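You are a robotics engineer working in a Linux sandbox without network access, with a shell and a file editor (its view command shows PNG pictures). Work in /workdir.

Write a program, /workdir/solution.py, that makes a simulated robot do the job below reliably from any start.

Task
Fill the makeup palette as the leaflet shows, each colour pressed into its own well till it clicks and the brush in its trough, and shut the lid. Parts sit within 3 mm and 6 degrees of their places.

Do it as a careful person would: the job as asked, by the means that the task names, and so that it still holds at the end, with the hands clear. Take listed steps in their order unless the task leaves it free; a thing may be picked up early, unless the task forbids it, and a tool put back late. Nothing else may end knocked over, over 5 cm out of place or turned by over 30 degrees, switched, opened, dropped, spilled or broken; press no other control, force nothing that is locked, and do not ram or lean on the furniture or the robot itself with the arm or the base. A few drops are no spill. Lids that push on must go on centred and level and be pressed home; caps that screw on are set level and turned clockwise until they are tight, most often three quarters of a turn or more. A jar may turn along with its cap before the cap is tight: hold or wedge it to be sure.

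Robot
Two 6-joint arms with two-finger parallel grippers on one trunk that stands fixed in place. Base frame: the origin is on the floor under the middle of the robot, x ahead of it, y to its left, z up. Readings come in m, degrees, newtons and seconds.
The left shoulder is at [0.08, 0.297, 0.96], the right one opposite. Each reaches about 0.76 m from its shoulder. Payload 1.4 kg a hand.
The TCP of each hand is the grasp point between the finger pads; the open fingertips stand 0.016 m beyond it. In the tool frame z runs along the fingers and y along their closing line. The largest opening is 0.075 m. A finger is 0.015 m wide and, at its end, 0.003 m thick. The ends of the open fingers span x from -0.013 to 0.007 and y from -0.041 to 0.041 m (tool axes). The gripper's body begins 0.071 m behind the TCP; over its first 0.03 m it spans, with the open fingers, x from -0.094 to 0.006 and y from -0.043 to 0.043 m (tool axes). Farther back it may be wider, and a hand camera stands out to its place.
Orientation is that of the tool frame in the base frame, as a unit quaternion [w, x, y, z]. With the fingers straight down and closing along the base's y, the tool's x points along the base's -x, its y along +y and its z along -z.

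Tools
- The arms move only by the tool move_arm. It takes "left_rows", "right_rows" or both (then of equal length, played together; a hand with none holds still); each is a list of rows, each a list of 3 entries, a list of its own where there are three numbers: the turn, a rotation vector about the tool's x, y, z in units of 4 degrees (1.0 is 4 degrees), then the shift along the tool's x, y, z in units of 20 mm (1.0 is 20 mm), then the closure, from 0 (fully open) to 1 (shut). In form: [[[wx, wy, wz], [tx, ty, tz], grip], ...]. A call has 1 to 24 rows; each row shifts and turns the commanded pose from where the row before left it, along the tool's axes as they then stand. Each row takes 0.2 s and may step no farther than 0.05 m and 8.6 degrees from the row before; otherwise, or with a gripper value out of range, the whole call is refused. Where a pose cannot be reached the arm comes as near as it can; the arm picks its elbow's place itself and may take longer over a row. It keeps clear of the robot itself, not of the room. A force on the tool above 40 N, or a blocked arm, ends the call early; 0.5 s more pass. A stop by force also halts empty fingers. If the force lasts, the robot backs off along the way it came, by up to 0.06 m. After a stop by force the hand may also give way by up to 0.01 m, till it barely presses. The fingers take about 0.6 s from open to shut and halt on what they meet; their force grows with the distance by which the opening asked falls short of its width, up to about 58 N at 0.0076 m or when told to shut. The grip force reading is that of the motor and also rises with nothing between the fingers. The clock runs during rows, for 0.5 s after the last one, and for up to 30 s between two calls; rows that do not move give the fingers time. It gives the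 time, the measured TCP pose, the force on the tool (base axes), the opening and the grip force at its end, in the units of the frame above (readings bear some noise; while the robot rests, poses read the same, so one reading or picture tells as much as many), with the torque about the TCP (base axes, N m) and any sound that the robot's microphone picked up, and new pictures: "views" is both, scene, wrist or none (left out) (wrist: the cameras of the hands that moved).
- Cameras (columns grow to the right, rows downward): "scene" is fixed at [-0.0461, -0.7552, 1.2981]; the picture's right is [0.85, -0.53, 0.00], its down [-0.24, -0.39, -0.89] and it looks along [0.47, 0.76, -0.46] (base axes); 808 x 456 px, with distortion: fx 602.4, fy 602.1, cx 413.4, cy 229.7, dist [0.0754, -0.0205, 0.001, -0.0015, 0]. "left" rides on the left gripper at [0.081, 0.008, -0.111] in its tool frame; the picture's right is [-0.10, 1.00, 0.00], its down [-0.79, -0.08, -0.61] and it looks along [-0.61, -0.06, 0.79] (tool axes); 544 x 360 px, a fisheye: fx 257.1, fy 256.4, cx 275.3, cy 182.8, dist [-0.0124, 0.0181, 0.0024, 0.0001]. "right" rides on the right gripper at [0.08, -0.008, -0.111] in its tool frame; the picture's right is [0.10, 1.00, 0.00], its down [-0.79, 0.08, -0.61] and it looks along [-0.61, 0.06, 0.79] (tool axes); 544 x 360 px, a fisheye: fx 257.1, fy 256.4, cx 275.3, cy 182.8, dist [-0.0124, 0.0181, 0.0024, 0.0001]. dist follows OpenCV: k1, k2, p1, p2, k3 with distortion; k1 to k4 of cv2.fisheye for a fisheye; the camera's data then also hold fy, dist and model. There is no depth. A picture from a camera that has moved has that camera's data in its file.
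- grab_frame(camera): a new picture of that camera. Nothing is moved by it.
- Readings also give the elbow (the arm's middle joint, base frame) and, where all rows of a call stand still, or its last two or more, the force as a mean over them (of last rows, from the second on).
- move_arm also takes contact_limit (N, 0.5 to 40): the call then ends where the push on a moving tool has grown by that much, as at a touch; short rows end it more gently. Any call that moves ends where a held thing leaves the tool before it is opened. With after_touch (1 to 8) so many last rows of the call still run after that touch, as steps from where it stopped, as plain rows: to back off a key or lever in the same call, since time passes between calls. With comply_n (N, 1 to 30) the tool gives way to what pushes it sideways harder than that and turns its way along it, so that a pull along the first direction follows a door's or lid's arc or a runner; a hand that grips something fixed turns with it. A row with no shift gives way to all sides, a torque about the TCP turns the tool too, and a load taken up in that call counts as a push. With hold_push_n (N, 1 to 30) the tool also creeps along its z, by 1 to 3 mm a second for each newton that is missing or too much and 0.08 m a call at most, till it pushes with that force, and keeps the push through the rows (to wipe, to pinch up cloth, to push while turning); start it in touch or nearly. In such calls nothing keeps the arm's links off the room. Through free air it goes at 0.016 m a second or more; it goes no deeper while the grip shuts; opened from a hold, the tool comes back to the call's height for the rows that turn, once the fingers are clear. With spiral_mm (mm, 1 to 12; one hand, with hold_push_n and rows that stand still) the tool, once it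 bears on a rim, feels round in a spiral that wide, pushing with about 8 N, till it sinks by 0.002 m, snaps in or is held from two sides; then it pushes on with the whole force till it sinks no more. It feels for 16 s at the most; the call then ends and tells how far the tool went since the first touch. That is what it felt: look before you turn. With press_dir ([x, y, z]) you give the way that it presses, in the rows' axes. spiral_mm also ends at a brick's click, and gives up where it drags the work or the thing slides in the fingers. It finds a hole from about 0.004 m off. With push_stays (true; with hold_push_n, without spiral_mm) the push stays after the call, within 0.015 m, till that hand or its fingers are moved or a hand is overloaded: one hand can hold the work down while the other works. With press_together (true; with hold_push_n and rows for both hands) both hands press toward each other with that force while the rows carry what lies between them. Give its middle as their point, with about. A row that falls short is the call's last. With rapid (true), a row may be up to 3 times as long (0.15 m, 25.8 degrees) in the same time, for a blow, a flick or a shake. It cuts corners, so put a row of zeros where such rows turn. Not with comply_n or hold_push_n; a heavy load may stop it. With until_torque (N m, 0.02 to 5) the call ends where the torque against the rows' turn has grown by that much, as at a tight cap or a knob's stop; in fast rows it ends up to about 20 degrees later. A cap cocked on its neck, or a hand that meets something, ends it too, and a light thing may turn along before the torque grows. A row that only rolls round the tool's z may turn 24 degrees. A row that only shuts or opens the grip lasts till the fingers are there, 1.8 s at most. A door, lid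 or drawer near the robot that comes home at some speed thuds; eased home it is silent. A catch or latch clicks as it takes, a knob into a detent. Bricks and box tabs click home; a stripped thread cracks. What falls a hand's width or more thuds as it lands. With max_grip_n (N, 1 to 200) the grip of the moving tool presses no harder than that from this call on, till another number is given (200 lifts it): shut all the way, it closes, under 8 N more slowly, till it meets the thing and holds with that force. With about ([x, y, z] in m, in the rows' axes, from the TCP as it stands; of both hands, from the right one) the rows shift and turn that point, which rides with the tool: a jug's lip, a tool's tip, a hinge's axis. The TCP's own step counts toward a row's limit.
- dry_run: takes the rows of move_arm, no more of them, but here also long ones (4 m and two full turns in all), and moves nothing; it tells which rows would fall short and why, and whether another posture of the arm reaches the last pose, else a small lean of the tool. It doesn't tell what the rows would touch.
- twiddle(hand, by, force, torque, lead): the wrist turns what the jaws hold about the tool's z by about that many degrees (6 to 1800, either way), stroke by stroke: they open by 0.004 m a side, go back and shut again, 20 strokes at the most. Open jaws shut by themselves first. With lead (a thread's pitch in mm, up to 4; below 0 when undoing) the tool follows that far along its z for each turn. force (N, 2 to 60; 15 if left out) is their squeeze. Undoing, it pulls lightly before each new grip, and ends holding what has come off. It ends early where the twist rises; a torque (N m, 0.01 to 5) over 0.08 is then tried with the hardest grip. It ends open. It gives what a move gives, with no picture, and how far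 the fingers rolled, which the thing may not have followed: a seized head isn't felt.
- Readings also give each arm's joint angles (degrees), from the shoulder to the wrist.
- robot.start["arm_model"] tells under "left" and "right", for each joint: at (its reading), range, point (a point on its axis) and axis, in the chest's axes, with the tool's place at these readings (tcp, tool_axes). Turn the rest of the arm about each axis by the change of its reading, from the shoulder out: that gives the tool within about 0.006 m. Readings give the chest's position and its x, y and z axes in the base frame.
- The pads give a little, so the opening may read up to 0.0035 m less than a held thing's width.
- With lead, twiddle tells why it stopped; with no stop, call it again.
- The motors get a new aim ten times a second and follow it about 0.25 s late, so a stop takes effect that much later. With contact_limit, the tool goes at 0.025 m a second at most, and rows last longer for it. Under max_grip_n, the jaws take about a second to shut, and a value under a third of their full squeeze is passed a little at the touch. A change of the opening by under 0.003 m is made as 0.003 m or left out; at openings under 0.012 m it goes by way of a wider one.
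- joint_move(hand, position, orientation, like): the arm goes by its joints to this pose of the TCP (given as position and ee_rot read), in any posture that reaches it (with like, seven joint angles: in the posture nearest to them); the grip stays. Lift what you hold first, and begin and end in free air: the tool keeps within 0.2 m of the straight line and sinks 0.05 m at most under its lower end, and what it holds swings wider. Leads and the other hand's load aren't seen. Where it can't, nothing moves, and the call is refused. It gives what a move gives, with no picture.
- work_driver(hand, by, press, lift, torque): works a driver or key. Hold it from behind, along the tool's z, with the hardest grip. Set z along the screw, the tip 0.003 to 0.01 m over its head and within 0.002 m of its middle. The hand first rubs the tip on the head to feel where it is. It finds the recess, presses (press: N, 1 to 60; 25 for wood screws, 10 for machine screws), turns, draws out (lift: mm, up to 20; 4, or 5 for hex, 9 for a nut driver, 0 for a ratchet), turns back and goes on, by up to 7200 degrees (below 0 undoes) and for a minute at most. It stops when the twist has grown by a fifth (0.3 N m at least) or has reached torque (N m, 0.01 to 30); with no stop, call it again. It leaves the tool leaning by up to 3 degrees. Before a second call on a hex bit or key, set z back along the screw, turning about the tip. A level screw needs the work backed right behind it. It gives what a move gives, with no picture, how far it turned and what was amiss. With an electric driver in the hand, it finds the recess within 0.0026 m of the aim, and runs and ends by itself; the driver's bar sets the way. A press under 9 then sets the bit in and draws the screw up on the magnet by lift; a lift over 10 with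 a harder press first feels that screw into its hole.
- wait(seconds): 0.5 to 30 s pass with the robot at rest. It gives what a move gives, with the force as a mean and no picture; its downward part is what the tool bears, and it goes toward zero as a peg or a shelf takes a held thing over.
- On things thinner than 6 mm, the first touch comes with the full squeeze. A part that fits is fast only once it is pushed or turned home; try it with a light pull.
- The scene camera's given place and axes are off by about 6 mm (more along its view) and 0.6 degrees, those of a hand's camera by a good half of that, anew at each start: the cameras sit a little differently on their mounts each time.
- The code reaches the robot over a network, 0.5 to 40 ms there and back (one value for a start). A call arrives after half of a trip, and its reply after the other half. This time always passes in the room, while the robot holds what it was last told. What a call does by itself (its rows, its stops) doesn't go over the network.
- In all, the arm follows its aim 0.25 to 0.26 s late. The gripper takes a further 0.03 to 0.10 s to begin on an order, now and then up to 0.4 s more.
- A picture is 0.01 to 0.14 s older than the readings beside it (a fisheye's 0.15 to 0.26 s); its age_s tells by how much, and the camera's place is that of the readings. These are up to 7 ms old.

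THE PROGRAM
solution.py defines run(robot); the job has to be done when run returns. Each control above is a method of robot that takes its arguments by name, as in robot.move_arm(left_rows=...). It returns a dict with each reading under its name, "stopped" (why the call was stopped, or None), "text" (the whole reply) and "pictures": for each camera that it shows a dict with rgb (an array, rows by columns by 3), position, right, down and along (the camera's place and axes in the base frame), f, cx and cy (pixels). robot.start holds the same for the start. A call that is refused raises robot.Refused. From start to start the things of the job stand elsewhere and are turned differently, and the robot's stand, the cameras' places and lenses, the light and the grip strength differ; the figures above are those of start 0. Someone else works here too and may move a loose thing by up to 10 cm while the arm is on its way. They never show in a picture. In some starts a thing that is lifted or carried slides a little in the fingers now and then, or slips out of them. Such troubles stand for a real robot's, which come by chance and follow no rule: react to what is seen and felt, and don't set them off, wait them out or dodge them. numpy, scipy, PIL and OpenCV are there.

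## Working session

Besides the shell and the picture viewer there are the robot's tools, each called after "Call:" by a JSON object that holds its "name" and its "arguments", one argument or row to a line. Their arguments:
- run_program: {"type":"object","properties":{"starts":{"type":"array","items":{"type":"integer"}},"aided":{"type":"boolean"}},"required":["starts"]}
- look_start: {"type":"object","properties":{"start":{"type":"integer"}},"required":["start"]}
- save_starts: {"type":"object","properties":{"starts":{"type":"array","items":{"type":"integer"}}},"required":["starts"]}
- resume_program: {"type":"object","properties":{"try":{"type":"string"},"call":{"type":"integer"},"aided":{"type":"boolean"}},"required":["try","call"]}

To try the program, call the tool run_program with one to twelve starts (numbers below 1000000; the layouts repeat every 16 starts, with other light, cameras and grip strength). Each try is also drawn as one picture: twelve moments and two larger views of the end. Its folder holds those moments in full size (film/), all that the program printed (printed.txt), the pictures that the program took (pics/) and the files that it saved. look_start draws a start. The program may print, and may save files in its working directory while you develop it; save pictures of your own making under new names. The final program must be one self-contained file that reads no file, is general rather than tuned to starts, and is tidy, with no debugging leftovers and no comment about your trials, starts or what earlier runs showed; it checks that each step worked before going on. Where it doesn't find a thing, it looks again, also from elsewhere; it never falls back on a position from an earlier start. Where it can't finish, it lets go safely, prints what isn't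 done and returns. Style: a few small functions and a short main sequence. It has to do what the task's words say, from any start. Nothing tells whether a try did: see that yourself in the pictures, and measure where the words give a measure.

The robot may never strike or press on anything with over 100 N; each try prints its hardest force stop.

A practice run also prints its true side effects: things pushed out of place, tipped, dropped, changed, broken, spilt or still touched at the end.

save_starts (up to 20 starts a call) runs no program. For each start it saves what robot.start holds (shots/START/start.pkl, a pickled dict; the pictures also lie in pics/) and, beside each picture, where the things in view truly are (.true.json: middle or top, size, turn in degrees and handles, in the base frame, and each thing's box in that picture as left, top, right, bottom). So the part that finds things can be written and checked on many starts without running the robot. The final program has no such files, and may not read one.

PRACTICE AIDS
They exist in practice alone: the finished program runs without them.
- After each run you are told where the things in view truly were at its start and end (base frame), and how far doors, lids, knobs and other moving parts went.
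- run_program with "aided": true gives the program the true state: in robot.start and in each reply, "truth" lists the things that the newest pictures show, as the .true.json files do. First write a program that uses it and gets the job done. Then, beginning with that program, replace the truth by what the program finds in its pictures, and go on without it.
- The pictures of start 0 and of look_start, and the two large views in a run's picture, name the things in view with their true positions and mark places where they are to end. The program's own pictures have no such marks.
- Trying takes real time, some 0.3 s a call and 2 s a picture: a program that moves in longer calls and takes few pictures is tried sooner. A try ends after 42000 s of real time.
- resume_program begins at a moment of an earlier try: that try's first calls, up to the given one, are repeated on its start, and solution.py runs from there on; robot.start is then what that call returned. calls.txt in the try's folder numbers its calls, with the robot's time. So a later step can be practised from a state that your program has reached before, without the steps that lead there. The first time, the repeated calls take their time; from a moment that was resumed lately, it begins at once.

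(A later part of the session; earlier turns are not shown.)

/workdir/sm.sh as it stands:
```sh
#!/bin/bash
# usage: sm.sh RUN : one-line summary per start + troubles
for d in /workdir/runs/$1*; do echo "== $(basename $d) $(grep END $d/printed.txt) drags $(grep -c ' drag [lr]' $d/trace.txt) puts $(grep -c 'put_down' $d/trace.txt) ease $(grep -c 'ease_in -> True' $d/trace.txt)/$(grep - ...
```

Call:
{"name": "run_program", "arguments": {
  "starts": [208,209,210,211,212,213,214,215]
}}

```text
start 208: the program ran to its end; ended at 836 s after 597 calls; force stops 0; side effects: none; picture: runs/033_start208/film.png
truly, at the start (base frame, m): makeup palette middle [0.466, 0.014, 0.746], turned -89.0 degrees; palette brush middle [0.523, -0.289, 0.746], turned -85.0 degrees; eye shadow pan middle [0.306, 0.136, 0.746], turned 91.0 degrees; eye shadow pan middle [0.356, -0.075, 0.746], turned -134.0 degrees; eye shadow pan middle [0.364, 0.197, 0.746], turned 163.0 degrees; eye shadow pan middle [0.454, 0.21, 0.746], turned 171.0 degrees; eye shadow pan middle [0.332, 0.384, 0.746], turned 87.0 degrees; eye shadow pan middle [0.447, 0.315, 0.746], turned 110.0 degrees; eye shadow pan middle [0.396, 0.249, 0.746], turned -3.0 degrees; eye shadow pan middle [0.478, 0.415, 0.746], turned 37.0 degrees; blush pan middle [0.401, -0.203, 0.746], turned -2.0 degrees; blush pan middle [0.349, 0.042, 0.746], turned -143.0 degrees; blush pan middle [0.394, -0.29, 0.746], turned -48.0 degrees; blush pan middle [0.569, -0.188, 0.746], turned -78.0 degrees; palette lid middle [0.585, 0.017, 0.814], turned to 118.0 degrees (shut 0.0, open 118.0); palette leaflet middle [0.66, 0.339, 0.873], turned -89.0 degrees
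truly, at the end (base frame, m): makeup palette middle [0.485, -0.003, 0.746], turned -61.0 degrees; palette brush middle [0.529, -0.085, 0.752], turned 29.0 degrees; eye shadow pan middle [0.479, 0.099, 0.753], turned -150.0 degrees; eye shadow pan middle [0.501, 0.059, 0.753], turned -61.0 degrees; eye shadow pan middle [0.524, 0.019, 0.753], turned -151.0 degrees; eye shadow pan middle [0.547, -0.021, 0.753], turned -150.0 degrees; eye shadow pan middle [0.441, 0.078, 0.753], turned 119.0 degrees; eye shadow pan middle [0.463, 0.038, 0.753], turned 119.0 degrees; eye shadow pan middle [0.486, -0.002, 0.753], turned 29.0 degrees; eye shadow pan middle [0.508, -0.042, 0.753], turned 30.0 degrees; blush pan middle [0.401, 0.056, 0.752], turned 48.0 degrees; blush pan middle [0.424, 0.016, 0.752], turned -117.0 degrees; blush pan middle [0.447, -0.025, 0.752], turned -18.0 degrees; blush pan middle [0.469, -0.065, 0.752], turned -50.0 degrees; door lever middle [0.139, 0.622, 1.021], turned to -0.0 degrees (shut 0.0, open 40.0); palette lid middle [0.484, -0.003, 0.762], turned to -0.0 degrees (shut 0.0, open 118.0)
truly, parts that move: palette lid turns from 0 (shut) to 118 (open) degrees: 118 at the start, -0 to 118 on the way, -0 at the end; door lever turns from 0 (shut) to 40 (open) degrees: -0 at the start, -0 to -0 on the way, -0 at the end
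END t 836.0 calls 597 empty [] lid 0

start 209: the program ran to its end; ended at 818 s after 602 calls; force stops 0; side effects: none; picture: runs/033_start209/film.png
truly, at the start (base frame, m): makeup palette middle [0.382, -0.094, 0.746], turned -82.0 degrees; palette brush middle [0.384, -0.295, 0.746], turned 83.0 degrees; eye shadow pan middle [0.188, 0.051, 0.746], turned -146.0 degrees; eye shadow pan middle [0.29, 0.209, 0.746], turned -13.0 degrees; eye shadow pan middle [0.437, 0.076, 0.746], turned -123.0 degrees; eye shadow pan middle [0.369, 0.214, 0.746], turned 131.0 degrees; eye shadow pan middle [0.421, 0.13, 0.746], turned 168.0 degrees; eye shadow pan middle [0.269, 0.102, 0.746], turned -109.0 degrees; eye shadow pan middle [0.259, 0.011, 0.746], turned 41.0 degrees; eye shadow pan middle [0.371, 0.297, 0.746], turned -142.0 degrees; blush pan middle [0.189, -0.195, 0.746], turned 90.0 degrees; blush pan middle [0.219, -0.403, 0.746], turned 53.0 degrees; blush pan middle [0.289, -0.275, 0.746], turned 38.0 degrees; blush pan middle [0.456, -0.366, 0.746], turned -174.0 degrees; palette lid middle [0.5, -0.078, 0.814], turned to 118.0 degrees (shut 0.0, open 118.0); palette leaflet middle [0.584, 0.255, 0.873], turned -90.0 degrees
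truly, at the end (base frame, m): makeup palette middle [0.378, -0.091, 0.746], turned -81.0 degrees; palette brush middle [0.39, -0.185, 0.752], turned 8.0 degrees; eye shadow pan middle [0.408, 0.006, 0.753], turned 8.0 degrees; eye shadow pan middle [0.415, -0.039, 0.753], turned 98.0 degrees; eye shadow pan middle [0.422, -0.085, 0.753], turned -81.0 degrees; eye shadow pan middle [0.429, -0.13, 0.753], turned 9.0 degrees; eye shadow pan middle [0.365, 0.0, 0.753], turned -82.0 degrees; eye shadow pan middle [0.372, -0.046, 0.753], turned 9.0 degrees; eye shadow pan middle [0.379, -0.091, 0.753], turned 99.0 degrees; eye shadow pan middle [0.386, -0.137, 0.753], turned 99.0 degrees; blush pan middle [0.32, -0.007, 0.752], turned 120.0 degrees; blush pan middle [0.327, -0.053, 0.752], turned 17.0 degrees; blush pan middle [0.334, -0.098, 0.752], turned 1.0 degrees; blush pan middle [0.341, -0.143, 0.752], turned -165.0 degrees; palette lid middle [0.377, -0.091, 0.762], turned to -0.0 degrees (shut 0.0, open 118.0); palette leaflet middle [0.584, 0.255, 0.873], turned -90.0 degrees
truly, parts that move: palette lid turns from 0 (shut) to 118 (open) degrees: 118 at the start, -0 to 118 on the way, -0 at the end; door lever turns from 0 (shut) to 40 (open) degrees: -0 at the start, -0 to -0 on the way, -0 at the end
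END t 817.7 calls 602 empty [] lid 0

start 210: the program ran to its end; ended at 903 s after 667 calls; force stops 0; side effects: none; picture: runs/033_start210/film.png
truly, at the start (base frame, m): makeup palette middle [0.489, -0.01, 0.746], turned -87.0 degrees; palette brush middle [0.517, -0.23, 0.746], turned 0.0 degrees; eye shadow pan middle [0.371, 0.144, 0.746], turned -110.0 degrees; eye shadow pan middle [0.448, 0.363, 0.746], turned 83.0 degrees; eye shadow pan middle [0.401, 0.275, 0.746], turned -14.0 degrees; eye shadow pan middle [0.31, 0.322, 0.746], turned -109.0 degrees; eye shadow pan middle [0.372, -0.088, 0.746], turned 104.0 degrees; eye shadow pan middle [0.346, 0.217, 0.746], turned 142.0 degrees; eye shadow pan middle [0.456, 0.212, 0.746], turned 163.0 degrees; eye shadow pan middle [0.296, 0.158, 0.746], turned -144.0 degrees; blush pan middle [0.384, -0.211, 0.746], turned 3.0 degrees; blush pan middle [0.427, -0.268, 0.746], turned -96.0 degrees; blush pan middle [0.312, -0.141, 0.746], turned 90.0 degrees; blush pan middle [0.376, 0.046, 0.746], turned 1.0 degrees; palette leaflet middle [0.644, 0.345, 0.873], turned -88.0 degrees; palette lid middle [0.608, -0.005, 0.814], turned to 118.0 degrees (shut 0.0, open 118.0)
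truly, at the end (base frame, m): makeup palette middle [0.439, -0.021, 0.746], turned -68.0 degrees; palette brush middle [0.475, -0.109, 0.752], turned 22.0 degrees; eye shadow pan middle [0.446, 0.081, 0.753], turned -68.0 degrees; eye shadow pan middle [0.464, 0.038, 0.753], turned 22.0 degrees; eye shadow pan middle [0.481, -0.004, 0.753], turned -68.0 degrees; eye shadow pan middle [0.498, -0.047, 0.753], turned -158.0 degrees; eye shadow pan middle [0.406, 0.064, 0.753], turned 112.0 degrees; eye shadow pan middle [0.423, 0.022, 0.753], turned 112.0 degrees; eye shadow pan middle [0.44, -0.021, 0.753], turned 112.0 degrees; eye shadow pan middle [0.458, -0.064, 0.753], turned 112.0 degrees; blush pan middle [0.364, 0.047, 0.752], turned 35.0 degrees; blush pan middle [0.381, 0.005, 0.752], turned -73.0 degrees; blush pan middle [0.399, -0.038, 0.752], turned 67.0 degrees; blush pan middle [0.416, -0.08, 0.752], turned 9.0 degrees; door lever middle [0.139, 0.622, 1.021], turned to -0.0 degrees (shut 0.0, open 40.0); palette lid middle [0.439, -0.022, 0.762], turned to -0.0 degrees (shut 0.0, open 118.0)
truly, parts that move: palette lid turns from 0 (shut) to 118 (open) degrees: 118 at the start, -0 to 118 on the way, -0 at the end; door lever turns from 0 (shut) to 40 (open) degrees: -0 at the start, -0 to -0 on the way, -0 at the end
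END t 902.6 calls 667 empty [] lid 0

start 211: the program ran to its end; ended at 830 s after 601 calls; force stops 0; side effects: none; picture: runs/033_start211/film.png
truly, at the start (base frame, m): makeup palette middle [0.471, -0.118, 0.746], turned 170.0 degrees; palette brush middle [0.384, -0.299, 0.746], turned -77.0 degrees; eye shadow pan middle [0.327, 0.009, 0.746], turned 91.0 degrees; eye shadow pan middle [0.269, 0.14, 0.746], turned 69.0 degrees; eye shadow pan middle [0.506, 0.009, 0.746], turned -55.0 degrees; eye shadow pan middle [0.434, 0.03, 0.746], turned 16.0 degrees; eye shadow pan middle [0.446, 0.099, 0.746], turned -102.0 degrees; eye shadow pan middle [0.393, 0.141, 0.746], turned -167.0 degrees; eye shadow pan middle [0.402, 0.25, 0.746], turned -29.0 degrees; eye shadow pan middle [0.263, 0.27, 0.746], turned -29.0 degrees; blush pan middle [0.271, 0.01, 0.746], turned 35.0 degrees; blush pan middle [0.298, -0.08, 0.746], turned -109.0 degrees; blush pan middle [0.274, -0.16, 0.746], turned -63.0 degrees; blush pan middle [0.309, -0.339, 0.746], turned -9.0 degrees; palette lid middle [0.451, -0.235, 0.814], turned to 118.0 degrees (shut 0.0, open 118.0); palette leaflet middle [0.63, 0.305, 0.873], turned -89.0 degrees
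truly, at the end (base frame, m): makeup palette middle [0.424, -0.011, 0.746], turned 167.0 degrees; palette brush middle [0.332, 0.012, 0.752], turned -103.0 degrees; eye shadow pan middle [0.503, -0.076, 0.753], turned 77.0 degrees; eye shadow pan middle [0.458, -0.065, 0.753], turned -13.0 degrees; eye shadow pan middle [0.413, -0.055, 0.753], turned -103.0 degrees; eye shadow pan middle [0.369, -0.045, 0.753], turned -13.0 degrees; eye shadow pan middle [0.513, -0.033, 0.753], turned 167.0 degrees; eye shadow pan middle [0.468, -0.022, 0.753], turned 167.0 degrees; eye shadow pan middle [0.423, -0.012, 0.753], turned -103.0 degrees; eye shadow pan middle [0.378, -0.002, 0.753], turned -103.0 degrees; blush pan middle [0.523, 0.011, 0.752], turned -21.0 degrees; blush pan middle [0.478, 0.021, 0.752], turned -76.0 degrees; blush pan middle [0.433, 0.032, 0.752], turned 150.0 degrees; blush pan middle [0.389, 0.042, 0.752], turned -4.0 degrees; door lever middle [0.089, 0.572, 1.021], turned to -0.0 degrees (shut 0.0, open 40.0); palette lid middle [0.424, -0.01, 0.762], turned to -0.0 degrees (shut 0.0, open 118.0)
truly, parts that move: palette lid turns from 0 (shut) to 118 (open) degrees: 118 at the start, 0 to 118 on the way, -0 at the end; door lever turns from 0 (shut) to 40 (open) degrees: -0 at the start, -0 to -0 on the way, -0 at the end
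END t 830.0 calls 601 empty [] lid 0

start 212: the program ran to its end; ended at 878 s after 632 calls; force stops 0; side effects: none; picture: runs/033_start212/film.png
truly, at the start (base frame, m): makeup palette middle [0.375, -0.043, 0.746], turned -90.0 degrees; palette brush middle [0.52, -0.158, 0.746], turned 115.0 degrees; eye shadow pan middle [0.235, 0.01, 0.746], turned -170.0 degrees; eye shadow pan middle [0.268, -0.201, 0.746], turned -78.0 degrees; eye shadow pan middle [0.297, 0.209, 0.746], turned -54.0 degrees; eye shadow pan middle [0.246, 0.282, 0.746], turned 21.0 degrees; eye shadow pan middle [0.235, 0.109, 0.746], turned -165.0 degrees; eye shadow pan middle [0.399, 0.216, 0.746], turned 72.0 degrees; eye shadow pan middle [0.195, -0.074, 0.746], turned 78.0 degrees; eye shadow pan middle [0.223, 0.17, 0.746], turned -152.0 degrees; blush pan middle [0.373, -0.266, 0.746], turned -119.0 degrees; blush pan middle [0.526, -0.382, 0.746], turned 24.0 degrees; blush pan middle [0.278, -0.323, 0.746], turned -105.0 degrees; blush pan middle [0.354, -0.444, 0.746], turned -25.0 degrees; palette lid middle [0.494, -0.042, 0.814], turned to 118.0 degrees (shut 0.0, open 118.0); palette leaflet middle [0.584, 0.255, 0.873], turned -90.0 degrees
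truly, at the end (base frame, m): makeup palette middle [0.361, 0.05, 0.746], turned -76.0 degrees; palette brush middle [0.382, -0.042, 0.752], turned 14.0 degrees; eye shadow pan middle [0.382, 0.15, 0.753], turned -76.0 degrees; eye shadow pan middle [0.393, 0.105, 0.753], turned -166.0 degrees; eye shadow pan middle [0.404, 0.061, 0.753], turned 14.0 degrees; eye shadow pan middle [0.415, 0.016, 0.753], turned 104.0 degrees; eye shadow pan middle [0.339, 0.139, 0.753], turned -76.0 degrees; eye shadow pan middle [0.35, 0.095, 0.753], turned 14.0 degrees; eye shadow pan middle [0.361, 0.05, 0.753], turned 14.0 degrees; eye shadow pan middle [0.373, 0.005, 0.753], turned -166.0 degrees; blush pan middle [0.296, 0.128, 0.752], turned -107.0 degrees; blush pan middle [0.307, 0.084, 0.752], turned 82.0 degrees; blush pan middle [0.318, 0.039, 0.752], turned 43.0 degrees; blush pan middle [0.329, -0.006, 0.752], turned 22.0 degrees; door lever middle [0.039, 0.522, 1.021], turned to -0.0 degrees (shut 0.0, open 40.0); palette lid middle [0.36, 0.05, 0.762], turned to -0.0 degrees (shut 0.0, open 118.0)
truly, parts that move: palette lid turns from 0 (shut) to 118 (open) degrees: 118 at the start, -0 to 118 on the way, -0 at the end; door lever turns from 0 (shut) to 40 (open) degrees: -0 at the start, -0 to -0 on the way, -0 at the end
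END t 878.1 calls 632 empty [] lid 0

start 213: the program ran to its end; ended at 1391 s after 989 calls; force stops 0; side effects: none; picture: runs/033_start213/film.png
truly, at the start (base frame, m): makeup palette middle [0.638, -0.053, 0.746], turned 71.0 degrees; palette brush middle [0.676, -0.26, 0.746], turned -151.0 degrees; eye shadow pan middle [0.518, 0.138, 0.746], turned -134.0 degrees; eye shadow pan middle [0.49, 0.279, 0.746], turned -163.0 degrees; eye shadow pan middle [0.622, 0.38, 0.746], turned 137.0 degrees; eye shadow pan middle [0.448, 0.123, 0.746], turned -91.0 degrees; eye shadow pan middle [0.567, 0.258, 0.746], turned -109.0 degrees; eye shadow pan middle [0.521, 0.443, 0.746], turned -137.0 degrees; eye shadow pan middle [0.437, 0.366, 0.746], turned -155.0 degrees; eye shadow pan middle [0.573, 0.313, 0.746], turned -87.0 degrees; blush pan middle [0.464, 0.035, 0.746], turned -19.0 degrees; blush pan middle [0.411, -0.157, 0.746], turned 63.0 degrees; blush pan middle [0.539, -0.354, 0.746], turned -25.0 degrees; blush pan middle [0.483, -0.268, 0.746], turned 171.0 degrees; door lever middle [0.239, 0.622, 1.021], turned to -0.0 degrees (shut 0.0, open 40.0); door middle [-0.05, 0.622, 0.999], turned to 0.0 degrees (shut 0.0, open 100.0)
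truly, at the end (base frame, m): makeup palette middle [0.515, -0.093, 0.746], turned -32.0 degrees; palette brush middle [0.594, -0.144, 0.752], turned 58.0 degrees; eye shadow pan middle [0.46, -0.006, 0.753], turned 148.0 degrees; eye shadow pan middle [0.499, -0.031, 0.753], turned 148.0 degrees; eye shadow pan middle [0.539, -0.055, 0.753], turned -32.0 degrees; eye shadow pan middle [0.578, -0.079, 0.753], turned -122.0 degrees; eye shadow pan middle [0.437, -0.044, 0.753], turned 149.0 degrees; eye shadow pan middle [0.476, -0.068, 0.753], turned -121.0 degrees; eye shadow pan middle [0.515, -0.092, 0.753], turned 58.0 degrees; eye shadow pan middle [0.554, -0.116, 0.753], turned -122.0 degrees; blush pan middle [0.413, -0.082, 0.752], turned 96.0 degrees; blush pan middle [0.453, -0.106, 0.752], turned 8.0 degrees; blush pan middle [0.492, -0.13, 0.752], turned 12.0 degrees; blush pan middle [0.531, -0.155, 0.752], turned -128.0 degrees; door lever middle [0.239, 0.622, 1.021], turned to -0.0 degrees (shut 0.0, open 40.0); palette lid middle [0.514, -0.094, 0.762], turned to -0.0 degrees (shut 0.0, open 118.0)
truly, parts that move: door lever turns from 0 (shut) to 40 (open) degrees: -0 at the start, -0 to -0 on the way, -0 at the end; door turns from 0 (shut) to 100 (open) degrees: 0 at the start, 0 to 0 on the way, 0 at the end; palette lid turns from 0 (shut) to 118 (open) degrees: 118 at the start, -0 to 118 on the way, -0 at the end
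END t 1390.8 calls 989 empty [] lid 0

start 214: the program ran to its end; ended at 887 s after 657 calls; force stops 0; side effects: none; picture: runs/033_start214/film.png
truly, at the start (base frame, m): makeup palette middle [0.513, -0.05, 0.746], turned -93.0 degrees; palette brush middle [0.441, -0.214, 0.746], turned -2.0 degrees; eye shadow pan middle [0.44, 0.155, 0.746], turned 167.0 degrees; eye shadow pan middle [0.372, 0.128, 0.746], turned -37.0 degrees; eye shadow pan middle [0.507, 0.253, 0.746], turned 1.0 degrees; eye shadow pan middle [0.482, 0.348, 0.746], turned -8.0 degrees; eye shadow pan middle [0.567, 0.138, 0.746], turned 130.0 degrees; eye shadow pan middle [0.512, 0.115, 0.746], turned 151.0 degrees; eye shadow pan middle [0.349, 0.185, 0.746], turned 36.0 degrees; eye shadow pan middle [0.371, 0.03, 0.746], turned 102.0 degrees; blush pan middle [0.382, -0.267, 0.746], turned -156.0 degrees; blush pan middle [0.378, -0.129, 0.746], turned 42.0 degrees; blush pan middle [0.733, -0.218, 0.746], turned 116.0 degrees; blush pan middle [0.619, -0.21, 0.746], turned 21.0 degrees; palette lid middle [0.632, -0.055, 0.814], turned to 118.0 degrees (shut 0.0, open 118.0)
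truly, at the end (base frame, m): makeup palette middle [0.457, -0.036, 0.746], turned -65.0 degrees; palette brush middle [0.495, -0.122, 0.752], turned 24.0 degrees; eye shadow pan middle [0.459, 0.066, 0.753], turned -65.0 degrees; eye shadow pan middle [0.478, 0.024, 0.753], turned 25.0 degrees; eye shadow pan middle [0.498, -0.017, 0.753], turned -66.0 degrees; eye shadow pan middle [0.517, -0.059, 0.753], turned -155.0 degrees; eye shadow pan middle [0.419, 0.048, 0.753], turned 114.0 degrees; eye shadow pan middle [0.438, 0.006, 0.753], turned 114.0 degrees; eye shadow pan middle [0.458, -0.036, 0.753], turned 25.0 degrees; eye shadow pan middle [0.477, -0.078, 0.753], turned 115.0 degrees; blush pan middle [0.378, 0.029, 0.752], turned -174.0 degrees; blush pan middle [0.398, -0.013, 0.752], turned 45.0 degrees; blush pan middle [0.417, -0.055, 0.752], turned 76.0 degrees; blush pan middle [0.436, -0.096, 0.752], turned 43.0 degrees; door lever middle [0.189, 0.572, 1.021], turned to -0.0 degrees (shut 0.0, open 40.0); palette lid middle [0.456, -0.036, 0.762], turned to -0.0 degrees (shut 0.0, open 118.0)
truly, parts that move: palette lid turns from 0 (shut) to 118 (open) degrees: 118 at the start, -0 to 118 on the way, -0 at the end; door lever turns from 0 (shut) to 40 (open) degrees: -0 at the start, -0 to -0 on the way, -0 at the end; door turns from 0 (shut) to 100 (open) degrees: 0 at the start, 0 to 0 on the way, 0 at the end
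END t 887.2 calls 657 empty [] lid 0

start 215: the program ran to its end; ended at 1184 s after 858 calls; force stops 0; side effects: none; picture: runs/033_start215/film.png
truly, at the start (base frame, m): makeup palette middle [0.578, -0.129, 0.746], turned -93.0 degrees; palette brush middle [0.493, -0.335, 0.746], turned -162.0 degrees; eye shadow pan middle [0.451, 0.215, 0.746], turned -31.0 degrees; eye shadow pan middle [0.464, -0.119, 0.746], turned 171.0 degrees; eye shadow pan middle [0.572, 0.15, 0.746], turned 142.0 degrees; eye shadow pan middle [0.534, 0.236, 0.746], turned -37.0 degrees; eye shadow pan middle [0.429, -0.173, 0.746], turned -83.0 degrees; eye shadow pan middle [0.409, -0.273, 0.746], turned -73.0 degrees; eye shadow pan middle [0.514, 0.09, 0.746], turned 68.0 degrees; eye shadow pan middle [0.45, -0.03, 0.746], turned -51.0 degrees; blush pan middle [0.417, -0.429, 0.746], turned -132.0 degrees; blush pan middle [0.717, -0.373, 0.746], turned 126.0 degrees; blush pan middle [0.462, -0.264, 0.746], turned -169.0 degrees; blush pan middle [0.615, -0.323, 0.746], turned -11.0 degrees
truly, at the end (base frame, m): makeup palette middle [0.499, -0.074, 0.746], turned -65.0 degrees; palette brush middle [0.54, -0.158, 0.752], turned 24.0 degrees; eye shadow pan middle [0.502, 0.029, 0.753], turned 25.0 degrees; eye shadow pan middle [0.521, -0.013, 0.753], turned -155.0 degrees; eye shadow pan middle [0.54, -0.055, 0.753], turned 115.0 degrees; eye shadow pan middle [0.559, -0.097, 0.753], turned -155.0 degrees; eye shadow pan middle [0.462, 0.01, 0.753], turned -65.0 degrees; eye shadow pan middle [0.481, -0.032, 0.753], turned -65.0 degrees; eye shadow pan middle [0.5, -0.073, 0.753], turned 25.0 degrees; eye shadow pan middle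 [0.519, -0.115, 0.753], turned 25.0 degrees; blush pan middle [0.421, -0.009, 0.752], turned -107.0 degrees; blush pan middle [0.44, -0.05, 0.752], turned 147.0 degrees; blush pan middle [0.459, -0.092, 0.752], turned -146.0 degrees; blush pan middle [0.479, -0.134, 0.752], turned 17.0 degrees; door lever middle [0.239, 0.472, 1.021], turned to -0.0 degrees (shut 0.0, open 40.0); door middle [-0.05, 0.472, 0.999], turned to 0.0 degrees (shut 0.0, open 100.0)
truly, parts that move: door lever turns from 0 (shut) to 40 (open) degrees: -0 at the start, -0 to -0 on the way, -0 at the end; door turns from 0 (shut) to 100 (open) degrees: 0 at the start, 0 to 0 on the way, 0 at the end; palette lid turns from 0 (shut) to 118 (open) degrees: 118 at the start, -0 to 118 on the way, -0 at the end
END t 1184.4 calls 858 empty [] lid 0
```

```bash
cd /workdir; ./sm.sh 033 90 7; cp -r src old/src_033
```

```text
== 033_start208 END t 836.0 calls 597 empty [] lid 0 drags 3 puts 0 ease 13/13
 836.0 597 !! The palette is filled and shut.
== 033_start209 END t 817.7 calls 602 empty [] lid 0 drags 0 puts 2 ease 13/13
 817.7 602 !! The palette is filled and shut.
== 033_start210 END t 902.6 calls 667 empty [] lid 0 drags 1 puts 1 ease 13/17
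 902.6 667 !! The palette is filled and shut.
== 033_start211 END t 830.0 calls 601 empty [] lid 0 drags 1 puts 0 ease 13/13
 178.1 125 !! Trouble: the fingers are at the wrong height
 830.0 601 !! The palette is filled and shut.
== 033_start212 END t 878.1 calls 632 empty [] lid 0 drags 1 puts 2 ease 13/13
 403.6 279 !! Trouble: the thing has moved
 878.1 632 !! The palette is filled and shut.
== 033_start213 END t 1390.8 calls 989 empty [] lid 0 drags 2 puts 11 ease 13/13
 589.8 415 !! Trouble: the thing has moved
1138.9 803 !! Trouble: stopped in row 3 (right hand): the held thing left the tool; the co
1390.8 989 !! The palette is filled and shut.
== 033_start214 END t 887.2 calls 657 empty [] lid 0 drags 1 puts 3 ease 13/13
 887.2 657 !! The palette is filled and shut.
== 033_start215 END t 1184.4 calls 858 empty [] lid 0 drags 1 puts 8 ease 13/17
 168.7 114 !! Trouble: the well can't be reached with this grip
1184.4 858 !! The palette is filled and shut.
```

Call:
{"name": "run_program", "arguments": {
  "starts": [216,217,218,219,220,221,222,223]
}}

```text
start 216: the program ran to its end; ended at 996 s after 717 calls; force stops 0; side effects: none; picture: runs/034_start216/film.png
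truly, at the start (base frame, m): makeup palette middle [0.522, -0.077, 0.746], turned -91.0 degrees; palette brush middle [0.641, -0.265, 0.746], turned -5.0 degrees; eye shadow pan middle [0.553, 0.258, 0.746], turned 148.0 degrees; eye shadow pan middle [0.463, 0.147, 0.746], turned 84.0 degrees; eye shadow pan middle [0.401, 0.134, 0.746], turned 43.0 degrees; eye shadow pan middle [0.473, 0.213, 0.746], turned -143.0 degrees; eye shadow pan middle [0.373, -0.119, 0.746], turned 26.0 degrees; eye shadow pan middle [0.484, 0.096, 0.746], turned 80.0 degrees; eye shadow pan middle [0.398, 0.251, 0.746], turned -25.0 degrees; eye shadow pan middle [0.571, 0.33, 0.746], turned 99.0 degrees; blush pan middle [0.45, -0.258, 0.746], turned 26.0 degrees; blush pan middle [0.414, -0.439, 0.746], turned -21.0 degrees; blush pan middle [0.504, -0.359, 0.746], turned -12.0 degrees; blush pan middle [0.349, -0.229, 0.746], turned 54.0 degrees; palette lid middle [0.641, -0.08, 0.814], turned to 118.0 degrees (shut 0.0, open 118.0); door lever middle [0.189, 0.522, 1.021], turned to -0.0 degrees (shut 0.0, open 40.0)
truly, at the end (base frame, m): makeup palette middle [0.467, -0.043, 0.746], turned -115.0 degrees; palette brush middle [0.428, -0.13, 0.752], turned -26.0 degrees; eye shadow pan middle [0.547, 0.02, 0.753], turned 65.0 degrees; eye shadow pan middle [0.527, -0.021, 0.753], turned 154.0 degrees; eye shadow pan middle [0.507, -0.063, 0.753], turned -26.0 degrees; eye shadow pan middle [0.488, -0.104, 0.753], turned 65.0 degrees; eye shadow pan middle [0.507, 0.039, 0.753], turned 65.0 degrees; eye shadow pan middle [0.487, -0.002, 0.753], turned 154.0 degrees; eye shadow pan middle [0.468, -0.044, 0.753], turned -116.0 degrees; eye shadow pan middle [0.448, -0.085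, 0.753], turned 64.0 degrees; blush pan middle [0.466, 0.059, 0.752], turned 24.0 degrees; blush pan middle [0.447, 0.017, 0.752], turned 22.0 degrees; blush pan middle [0.427, -0.025, 0.752], turned -35.0 degrees; blush pan middle [0.407, -0.066, 0.752], turned 34.0 degrees; door lever middle [0.189, 0.522, 1.021], turned to -0.0 degrees (shut 0.0, open 40.0); palette lid middle [0.466, -0.043, 0.762], turned to -0.0 degrees (shut 0.0, open 118.0)
truly, parts that move: palette lid turns from 0 (shut) to 118 (open) degrees: 118 at the start, -0 to 118 on the way, -0 at the end; door lever turns from 0 (shut) to 40 (open) degrees: -0 at the start, -0 to -0 on the way, -0 at the end; door turns from 0 (shut) to 100 (open) degrees: 0 at the start, 0 to 0 on the way, 0 at the end
END t 995.8 calls 717 empty [] lid 0

start 217: the program ran to its end; ended at 858 s after 612 calls; force stops 0; side effects: none; picture: runs/034_start217/film.png
truly, at the start (base frame, m): makeup palette middle [0.456, -0.204, 0.746], turned 167.0 degrees; palette brush middle [0.476, -0.362, 0.746], turned -171.0 degrees; eye shadow pan middle [0.315, 0.051, 0.746], turned 14.0 degrees; eye shadow pan middle [0.277, 0.124, 0.746], turned 86.0 degrees; eye shadow pan middle [0.376, 0.149, 0.746], turned 74.0 degrees; eye shadow pan middle [0.236, -0.086, 0.746], turned 127.0 degrees; eye shadow pan middle [0.277, 0.246, 0.746], turned -63.0 degrees; eye shadow pan middle [0.281, 0.19, 0.746], turned 117.0 degrees; eye shadow pan middle [0.34, -0.008, 0.746], turned 85.0 degrees; eye shadow pan middle [0.483, -0.047, 0.746], turned -2.0 degrees; blush pan middle [0.267, -0.156, 0.746], turned 50.0 degrees; blush pan middle [0.364, -0.353, 0.746], turned -13.0 degrees; blush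 pan middle [0.301, -0.402, 0.746], turned 72.0 degrees; blush pan middle [0.273, -0.345, 0.746], turned -167.0 degrees; palette lid middle [0.429, -0.32, 0.814], turned to 118.0 degrees (shut 0.0, open 118.0); palette leaflet middle [0.584, 0.205, 0.873], turned -90.0 degrees
truly, at the end (base frame, m): makeup palette middle [0.451, -0.115, 0.746], turned 177.0 degrees; palette brush middle [0.357, -0.108, 0.752], turned -93.0 degrees; eye shadow pan middle [0.54, -0.165, 0.753], turned -93.0 degrees; eye shadow pan middle [0.494, -0.163, 0.753], turned -3.0 degrees; eye shadow pan middle [0.448, -0.16, 0.753], turned -3.0 degrees; eye shadow pan middle [0.402, -0.157, 0.753], turned -93.0 degrees; eye shadow pan middle [0.542, -0.121, 0.753], turned 177.0 degrees; eye shadow pan middle [0.496, -0.119, 0.753], turned -4.0 degrees; eye shadow pan middle [0.451, -0.116, 0.753], turned 86.0 degrees; eye shadow pan middle [0.405, -0.113, 0.753], turned -93.0 degrees; blush pan middle [0.545, -0.076, 0.752], turned -63.0 degrees; blush pan middle [0.499, -0.074, 0.752], turned -39.0 degrees; blush pan middle [0.453, -0.071, 0.752], turned 91.0 degrees; blush pan middle [0.407, -0.068, 0.752], turned -137.0 degrees; door lever middle [0.039, 0.472, 1.021], turned to -0.0 degrees (shut 0.0, open 40.0); palette lid middle [0.451, -0.114, 0.762], turned to -0.0 degrees (shut 0.0, open 118.0)
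truly, parts that move: palette lid turns from 0 (shut) to 118 (open) degrees: 118 at the start, -0 to 118 on the way, -0 at the end; door lever turns from 0 (shut) to 40 (open) degrees: -0 at the start, -0 to -0 on the way, -0 at the end
END t 858.0 calls 612 empty [] lid 0

start 218: the program ran to its end; ended at 931 s after 656 calls; force stops 0; side effects: none; picture: runs/034_start218/film.png
truly, at the start (base frame, m): makeup palette middle [0.393, -0.142, 0.746], turned 176.0 degrees; palette brush middle [0.405, -0.362, 0.746], turned -61.0 degrees; eye shadow pan middle [0.316, 0.024, 0.746], turned 147.0 degrees; eye shadow pan middle [0.276, 0.236, 0.746], turned 145.0 degrees; eye shadow pan middle [0.358, 0.134, 0.746], turned -73.0 degrees; eye shadow pan middle [0.293, 0.113, 0.746], turned 120.0 degrees; eye shadow pan middle [0.443, -0.021, 0.746], turned -51.0 degrees; eye shadow pan middle [0.45, 0.178, 0.746], turned -91.0 degrees; eye shadow pan middle [0.206, 0.041, 0.746], turned -62.0 degrees; eye shadow pan middle [0.296, 0.308, 0.746], turned -10.0 degrees; blush pan middle [0.252, -0.424, 0.746], turned 50.0 degrees; blush pan middle [0.42, -0.27, 0.746], turned 67.0 degrees; blush pan middle [0.221, -0.166, 0.746], turned -6.0 degrees; blush pan middle [0.25, -0.291, 0.746], turned 132.0 degrees; palette lid middle [0.385, -0.261, 0.814], turned to 118.0 degrees (shut 0.0, open 118.0); palette leaflet middle [0.584, 0.255, 0.873], turned -90.0 degrees
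truly, at the end (base frame, m): makeup palette middle [0.322, -0.056, 0.746], turned -174.0 degrees; palette brush middle [0.228, -0.064, 0.752], turned -84.0 degrees; eye shadow pan middle [0.418, -0.091, 0.753], turned 96.0 degrees; eye shadow pan middle [0.372, -0.096, 0.753], turned -84.0 degrees; eye shadow pan middle [0.327, -0.101, 0.753], turned -84.0 degrees; eye shadow pan middle [0.281, -0.106, 0.753], turned 96.0 degrees; eye shadow pan middle [0.413, -0.047, 0.753], turned -84.0 degrees; eye shadow pan middle [0.368, -0.052, 0.753], turned -174.0 degrees; eye shadow pan middle [0.322, -0.057, 0.753], turned -84.0 degrees; eye shadow pan middle [0.276, -0.062, 0.753], turned -174.0 degrees; blush pan middle [0.408, -0.002, 0.752], turned -34.0 degrees; blush pan middle [0.363, -0.007, 0.752], turned 24.0 degrees; blush pan middle [0.317, -0.012, 0.752], turned 121.0 degrees; blush pan middle [0.271, -0.017, 0.752], turned 138.0 degrees; door lever middle [0.039, 0.522, 1.021], turned to -0.0 degrees (shut 0.0, open 40.0); palette lid middle [0.322, -0.055, 0.762], turned to -0.0 degrees (shut 0.0, open 118.0)
truly, parts that move: palette lid turns from 0 (shut) to 118 (open) degrees: 118 at the start, -0 to 118 on the way, -0 at the end; door lever turns from 0 (shut) to 40 (open) degrees: -0 at the start, -0 to -0 on the way, -0 at the end
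END t 930.8 calls 656 empty [] lid 0

start 219: the program ran to its end; ended at 848 s after 602 calls; force stops 0; side effects: none; picture: runs/034_start219/film.png
truly, at the start (base frame, m): makeup palette middle [0.401, -0.153, 0.746], turned -87.0 degrees; palette brush middle [0.37, -0.388, 0.746], turned -106.0 degrees; eye shadow pan middle [0.344, 0.226, 0.746], turned -13.0 degrees; eye shadow pan middle [0.447, 0.032, 0.746], turned -73.0 degrees; eye shadow pan middle [0.427, 0.162, 0.746], turned -73.0 degrees; eye shadow pan middle [0.333, 0.004, 0.746], turned 166.0 degrees; eye shadow pan middle [0.367, 0.096, 0.746], turned -104.0 degrees; eye shadow pan middle [0.303, 0.137, 0.746], turned -33.0 degrees; eye shadow pan middle [0.272, -0.043, 0.746], turned -15.0 degrees; eye shadow pan middle [0.247, 0.123, 0.746], turned -42.0 degrees; blush pan middle [0.282, -0.295, 0.746], turned 7.0 degrees; blush pan middle [0.629, -0.179, 0.746], turned 12.0 degrees; blush pan middle [0.466, -0.376, 0.746], turned 21.0 degrees; blush pan middle [0.253, -0.235, 0.746], turned 8.0 degrees; palette lid middle [0.519, -0.148, 0.814], turned to 118.0 degrees (shut 0.0, open 118.0); palette leaflet middle [0.602, 0.094, 0.873], turned -91.0 degrees
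truly, at the end (base frame, m): makeup palette middle [0.364, -0.08, 0.746], turned -104.0 degrees; palette brush middle [0.34, -0.17, 0.752], turned -14.0 degrees; eye shadow pan middle [0.43, -0.001, 0.753], turned -14.0 degrees; eye shadow pan middle [0.419, -0.046, 0.753], turned -104.0 degrees; eye shadow pan middle [0.408, -0.09, 0.753], turned -104.0 degrees; eye shadow pan middle [0.397, -0.135, 0.753], turned 76.0 degrees; eye shadow pan middle [0.388, 0.009, 0.753], turned -14.0 degrees; eye shadow pan middle [0.376, -0.035, 0.753], turned -104.0 degrees; eye shadow pan middle [0.365, -0.08, 0.753], turned -104.0 degrees; eye shadow pan middle [0.354, -0.124, 0.753], turned -14.0 degrees; blush pan middle [0.344, 0.02, 0.752], turned 86.0 degrees; blush pan middle [0.333, -0.024, 0.752], turned -7.0 degrees; blush pan middle [0.322, -0.069, 0.752], turned 5.0 degrees; blush pan middle [0.31, -0.113, 0.752], turned 64.0 degrees; door lever middle [0.089, 0.472, 1.021], turned to -0.0 degrees (shut 0.0, open 40.0); palette lid middle [0.363, -0.079, 0.762], turned to -0.0 degrees (shut 0.0, open 118.0)
truly, parts that move: palette lid turns from 0 (shut) to 118 (open) degrees: 118 at the start, -0 to 118 on the way, -0 at the end; door lever turns from 0 (shut) to 40 (open) degrees: -0 at the start, -0 to -0 on the way, -0 at the end
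END t 848.5 calls 602 empty [] lid 0

start 220: the program ran to its end; ended at 1113 s after 767 calls; force stops 0; side effects: none; picture: runs/034_start220/film.png
truly, at the start (base frame, m): makeup palette middle [0.474, -0.029, 0.746], turned -92.0 degrees; palette brush middle [0.614, -0.213, 0.746], turned -161.0 degrees; eye shadow pan middle [0.591, 0.081, 0.746], turned -28.0 degrees; eye shadow pan middle [0.557, 0.181, 0.746], turned -52.0 degrees; eye shadow pan middle [0.416, 0.226, 0.746], turned -21.0 degrees; eye shadow pan middle [0.345, 0.065, 0.746], turned -43.0 degrees; eye shadow pan middle [0.379, 0.168, 0.746], turned -148.0 degrees; eye shadow pan middle [0.478, 0.201, 0.746], turned 90.0 degrees; eye shadow pan middle [0.588, 0.274, 0.746], turned 163.0 degrees; eye shadow pan middle [0.44, 0.347, 0.746], turned -42.0 degrees; blush pan middle [0.663, -0.078, 0.746], turned 13.0 degrees; blush pan middle [0.593, -0.34, 0.746], turned 72.0 degrees; blush pan middle [0.485, -0.228, 0.746], turned -91.0 degrees; blush pan middle [0.365, -0.238, 0.746], turned 46.0 degrees; palette lid middle [0.593, -0.034, 0.814], turned to 118.0 degrees (shut 0.0, open 118.0); door lever middle [0.189, 0.572, 1.021], turned to -0.0 degrees (shut 0.0, open 40.0)
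truly, at the end (base frame, m): makeup palette middle [0.449, 0.004, 0.746], turned -49.0 degrees; palette brush middle [0.512, -0.066, 0.752], turned 41.0 degrees; eye shadow pan middle [0.423, 0.103, 0.753], turned 41.0 degrees; eye shadow pan middle [0.453, 0.068, 0.753], turned -139.0 degrees; eye shadow pan middle [0.483, 0.033, 0.753], turned 132.0 degrees; eye shadow pan middle [0.514, -0.001, 0.753], turned -49.0 degrees; eye shadow pan middle [0.39, 0.074, 0.753], turned 131.0 degrees; eye shadow pan middle [0.42, 0.039, 0.753], turned 42.0 degrees; eye shadow pan middle [0.45, 0.004, 0.753], turned 132.0 degrees; eye shadow pan middle [0.481, -0.03, 0.753], turned -138.0 degrees; blush pan middle [0.356, 0.044, 0.752], turned 31.0 degrees; blush pan middle [0.386, 0.009, 0.752], turned 118.0 degrees; blush pan middle [0.416, -0.025, 0.752], turned -53.0 degrees; blush pan middle [0.447, -0.06, 0.752], turned 83.0 degrees; door lever middle [0.189, 0.572, 1.021], turned to -0.0 degrees (shut 0.0, open 40.0); door middle [-0.1, 0.572, 0.999], turned to 0.0 degrees (shut 0.0, open 100.0)
truly, parts that move: palette lid turns from 0 (shut) to 118 (open) degrees: 118 at the start, -0 to 118 on the way, -0 at the end; door lever turns from 0 (shut) to 40 (open) degrees: -0 at the start, -0 to -0 on the way, -0 at the end; door turns from 0 (shut) to 100 (open) degrees: 0 at the start, 0 to 0 on the way, 0 at the end
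END t 1112.6 calls 767 empty [] lid 0

start 221: the program ran to its end; ended at 942 s after 653 calls; force stops 0; side effects: none; picture: runs/034_start221/film.png
truly, at the start (base frame, m): makeup palette middle [0.589, -0.081, 0.746], turned -161.0 degrees; palette brush middle [0.529, -0.248, 0.746], turned -171.0 degrees; eye shadow pan middle [0.45, 0.28, 0.746], turned 117.0 degrees; eye shadow pan middle [0.491, 0.112, 0.746], turned -80.0 degrees; eye shadow pan middle [0.578, 0.309, 0.746], turned -150.0 degrees; eye shadow pan middle [0.524, 0.24, 0.746], turned -1.0 degrees; eye shadow pan middle [0.483, 0.378, 0.746], turned -38.0 degrees; eye shadow pan middle [0.379, 0.151, 0.746], turned 85.0 degrees; eye shadow pan middle [0.58, 0.158, 0.746], turned -12.0 degrees; eye shadow pan middle [0.366, 0.29, 0.746], turned -163.0 degrees; blush pan middle [0.479, -0.325, 0.746], turned 4.0 degrees; blush pan middle [0.579, 0.105, 0.746], turned -51.0 degrees; blush pan middle [0.389, -0.301, 0.746], turned -113.0 degrees; blush pan middle [0.332, 0.0, 0.746], turned 118.0 degrees; palette lid middle [0.628, -0.194, 0.814], turned to 118.0 degrees (shut 0.0, open 118.0); palette leaflet middle [0.726, 0.298, 0.873], turned -89.0 degrees
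truly, at the end (base frame, m): makeup palette middle [0.441, -0.036, 0.746], turned -153.0 degrees; palette brush middle [0.356, -0.077, 0.752], turned -63.0 degrees; eye shadow pan middle [0.544, -0.035, 0.753], turned 117.0 degrees; eye shadow pan middle [0.502, -0.055, 0.753], turned -62.0 degrees; eye shadow pan middle [0.461, -0.076, 0.753], turned 118.0 degrees; eye shadow pan middle [0.42, -0.097, 0.753], turned -63.0 degrees; eye shadow pan middle [0.524, 0.005, 0.753], turned -153.0 degrees; eye shadow pan middle [0.483, -0.016, 0.753], turned 27.0 degrees; eye shadow pan middle [0.442, -0.037, 0.753], turned -63.0 degrees; eye shadow pan middle [0.4, -0.057, 0.753], turned 117.0 degrees; blush pan middle [0.503, 0.045, 0.752], turned 20.0 degrees; blush pan middle [0.462, 0.024, 0.752], turned -99.0 degrees; blush pan middle [0.421, 0.003, 0.752], turned -85.0 degrees; blush pan middle [0.38, -0.017, 0.752], turned 106.0 degrees; door lever middle [0.189, 0.572, 1.021], turned to -0.0 degrees (shut 0.0, open 40.0); palette lid middle [0.441, -0.035, 0.762], turned to -0.0 degrees (shut 0.0, open 118.0)
truly, parts that move: palette lid turns from 0 (shut) to 118 (open) degrees: 118 at the start, -0 to 118 on the way, -0 at the end; door lever turns from 0 (shut) to 40 (open) degrees: -0 at the start, -0 to -0 on the way, -0 at the end; door turns from 0 (shut) to 100 (open) degrees: 0 at the start, 0 to 0 on the way, 0 at the end
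END t 942.1 calls 653 empty [] lid 0

start 222: the program ran to its end; ended at 984 s after 709 calls; force stops 0; side effects: none; picture: runs/034_start222/film.png
truly, at the start (base frame, m): makeup palette middle [0.595, -0.169, 0.746], turned -148.0 degrees; palette brush middle [0.366, -0.345, 0.746], turned 91.0 degrees; eye shadow pan middle [0.525, 0.069, 0.746], turned -136.0 degrees; eye shadow pan middle [0.434, 0.335, 0.746], turned 59.0 degrees; eye shadow pan middle [0.56, 0.204, 0.746], turned -110.0 degrees; eye shadow pan middle [0.47, -0.002, 0.746], turned 13.0 degrees; eye shadow pan middle [0.384, -0.069, 0.746], turned 43.0 degrees; eye shadow pan middle [0.399, 0.138, 0.746], turned 70.0 degrees; eye shadow pan middle [0.373, -0.005, 0.746], turned 50.0 degrees; eye shadow pan middle [0.367, 0.063, 0.746], turned -77.0 degrees; blush pan middle [0.544, -0.35, 0.746], turned 133.0 degrees; blush pan middle [0.349, -0.17, 0.746], turned 32.0 degrees; blush pan middle [0.411, -0.225, 0.746], turned 15.0 degrees; blush pan middle [0.443, -0.344, 0.746], turned 155.0 degrees; palette lid middle [0.658, -0.27, 0.814], turned to 118.0 degrees (shut 0.0, open 118.0); palette leaflet middle [0.723, 0.209, 0.873], turned -92.0 degrees
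truly, at the end (base frame, m): makeup palette middle [0.488, -0.188, 0.746], turned -128.0 degrees; palette brush middle [0.428, -0.26, 0.752], turned -39.0 degrees; eye shadow pan middle [0.58, -0.144, 0.753], turned 142.0 degrees; eye shadow pan middle [0.551, -0.18, 0.753], turned -128.0 degrees; eye shadow pan middle [0.523, -0.216, 0.753], turned 142.0 degrees; eye shadow pan middle [0.494, -0.252, 0.753], turned -38.0 degrees; eye shadow pan middle [0.545, -0.116, 0.753], turned 141.0 degrees; eye shadow pan middle [0.517, -0.153, 0.753], turned -38.0 degrees; eye shadow pan middle [0.488, -0.189, 0.753], turned 53.0 degrees; eye shadow pan middle [0.46, -0.225, 0.753], turned -129.0 degrees; blush pan middle [0.51, -0.089, 0.752], turned -121.0 degrees; blush pan middle [0.482, -0.125, 0.752], turned 34.0 degrees; blush pan middle [0.453, -0.161, 0.752], turned -25.0 degrees; blush pan middle [0.425, -0.197, 0.752], turned 101.0 degrees; door lever middle [0.189, 0.522, 1.021], turned to -0.0 degrees (shut 0.0, open 40.0); palette lid middle [0.487, -0.187, 0.762], turned to -0.0 degrees (shut 0.0, open 118.0)
truly, parts that move: palette lid turns from 0 (shut) to 118 (open) degrees: 118 at the start, -0 to 118 on the way, -0 at the end; door lever turns from 0 (shut) to 40 (open) degrees: -0 at the start, -0 to -0 on the way, -0 at the end; door turns from 0 (shut) to 100 (open) degrees: 0 at the start, 0 to 0 on the way, 0 at the end
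END t 984.3 calls 709 empty [] lid 0

start 223: the program ran to its end; ended at 3561 s after 2595 calls; force stops 0; side effects: none; picture: runs/034_start223/film.png
truly, at the start (base frame, m): makeup palette middle [0.578, 0.027, 0.746], turned 179.0 degrees; palette brush middle [0.489, -0.172, 0.746], turned -60.0 degrees; eye shadow pan middle [0.37, 0.063, 0.746], turned 0.0 degrees; eye shadow pan middle [0.309, 0.098, 0.746], turned 25.0 degrees; eye shadow pan middle [0.447, 0.392, 0.746], turned -95.0 degrees; eye shadow pan middle [0.366, 0.19, 0.746], turned 119.0 degrees; eye shadow pan middle [0.483, 0.287, 0.746], turned 145.0 degrees; eye shadow pan middle [0.419, 0.032, 0.746], turned -5.0 degrees; eye shadow pan middle [0.393, 0.254, 0.746], turned -5.0 degrees; eye shadow pan middle [0.486, 0.158, 0.746], turned -45.0 degrees; blush pan middle [0.676, -0.098, 0.746], turned -140.0 degrees; blush pan middle [0.317, -0.121, 0.746], turned -145.0 degrees; blush pan middle [0.32, -0.331, 0.746], turned 87.0 degrees; blush pan middle [0.312, 0.036, 0.746], turned 170.0 degrees; palette lid middle [0.576, -0.092, 0.814], turned to 118.0 degrees (shut 0.0, open 118.0); palette leaflet middle [0.652, 0.34, 0.873], turned -84.0 degrees
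truly, at the end (base frame, m): makeup palette middle [0.425, 0.075, 0.746], turned 152.0 degrees; palette brush middle [0.35, 0.133, 0.759], turned -117.0 degrees; eye shadow pan middle [0.485, -0.008, 0.753], turned -118.0 degrees; eye shadow pan middle [0.444, 0.014, 0.753], turned -118.0 degrees; eye shadow pan middle [0.404, 0.036, 0.753], turned 63.0 degrees; eye shadow pan middle [0.363, 0.058, 0.753], turned -28.0 degrees; eye shadow pan middle [0.506, 0.031, 0.753], turned -28.0 degrees; eye shadow pan middle [0.465, 0.053, 0.753], turned -28.0 degrees; eye shadow pan middle [0.425, 0.074, 0.753], turned -117.0 degrees; eye shadow pan middle [0.384, 0.096, 0.753], turned 152.0 degrees; blush pan middle [0.527, 0.07, 0.752], turned -169.0 degrees; blush pan middle [0.487, 0.092, 0.752], turned 164.0 degrees; blush pan middle [0.446, 0.114, 0.752], turned 70.0 degrees; blush pan middle [0.406, 0.136, 0.752], turned 68.0 degrees; door lever middle [0.139, 0.622, 1.021], turned to -0.0 degrees (shut 0.0, open 40.0); palette lid middle [0.425, 0.075, 0.768], turned to 5.1 degrees (shut 0.0, open 118.0)
truly, parts that move: palette lid turns from 0 (shut) to 118 (open) degrees: 118 at the start, 4.8 to 118 on the way, 5.1 at the end; door lever turns from 0 (shut) to 40 (open) degrees: -0 at the start, -0 to -0 on the way, -0 at the end
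END t 3560.7 calls 2595 empty [] lid 2.059488517353309
```

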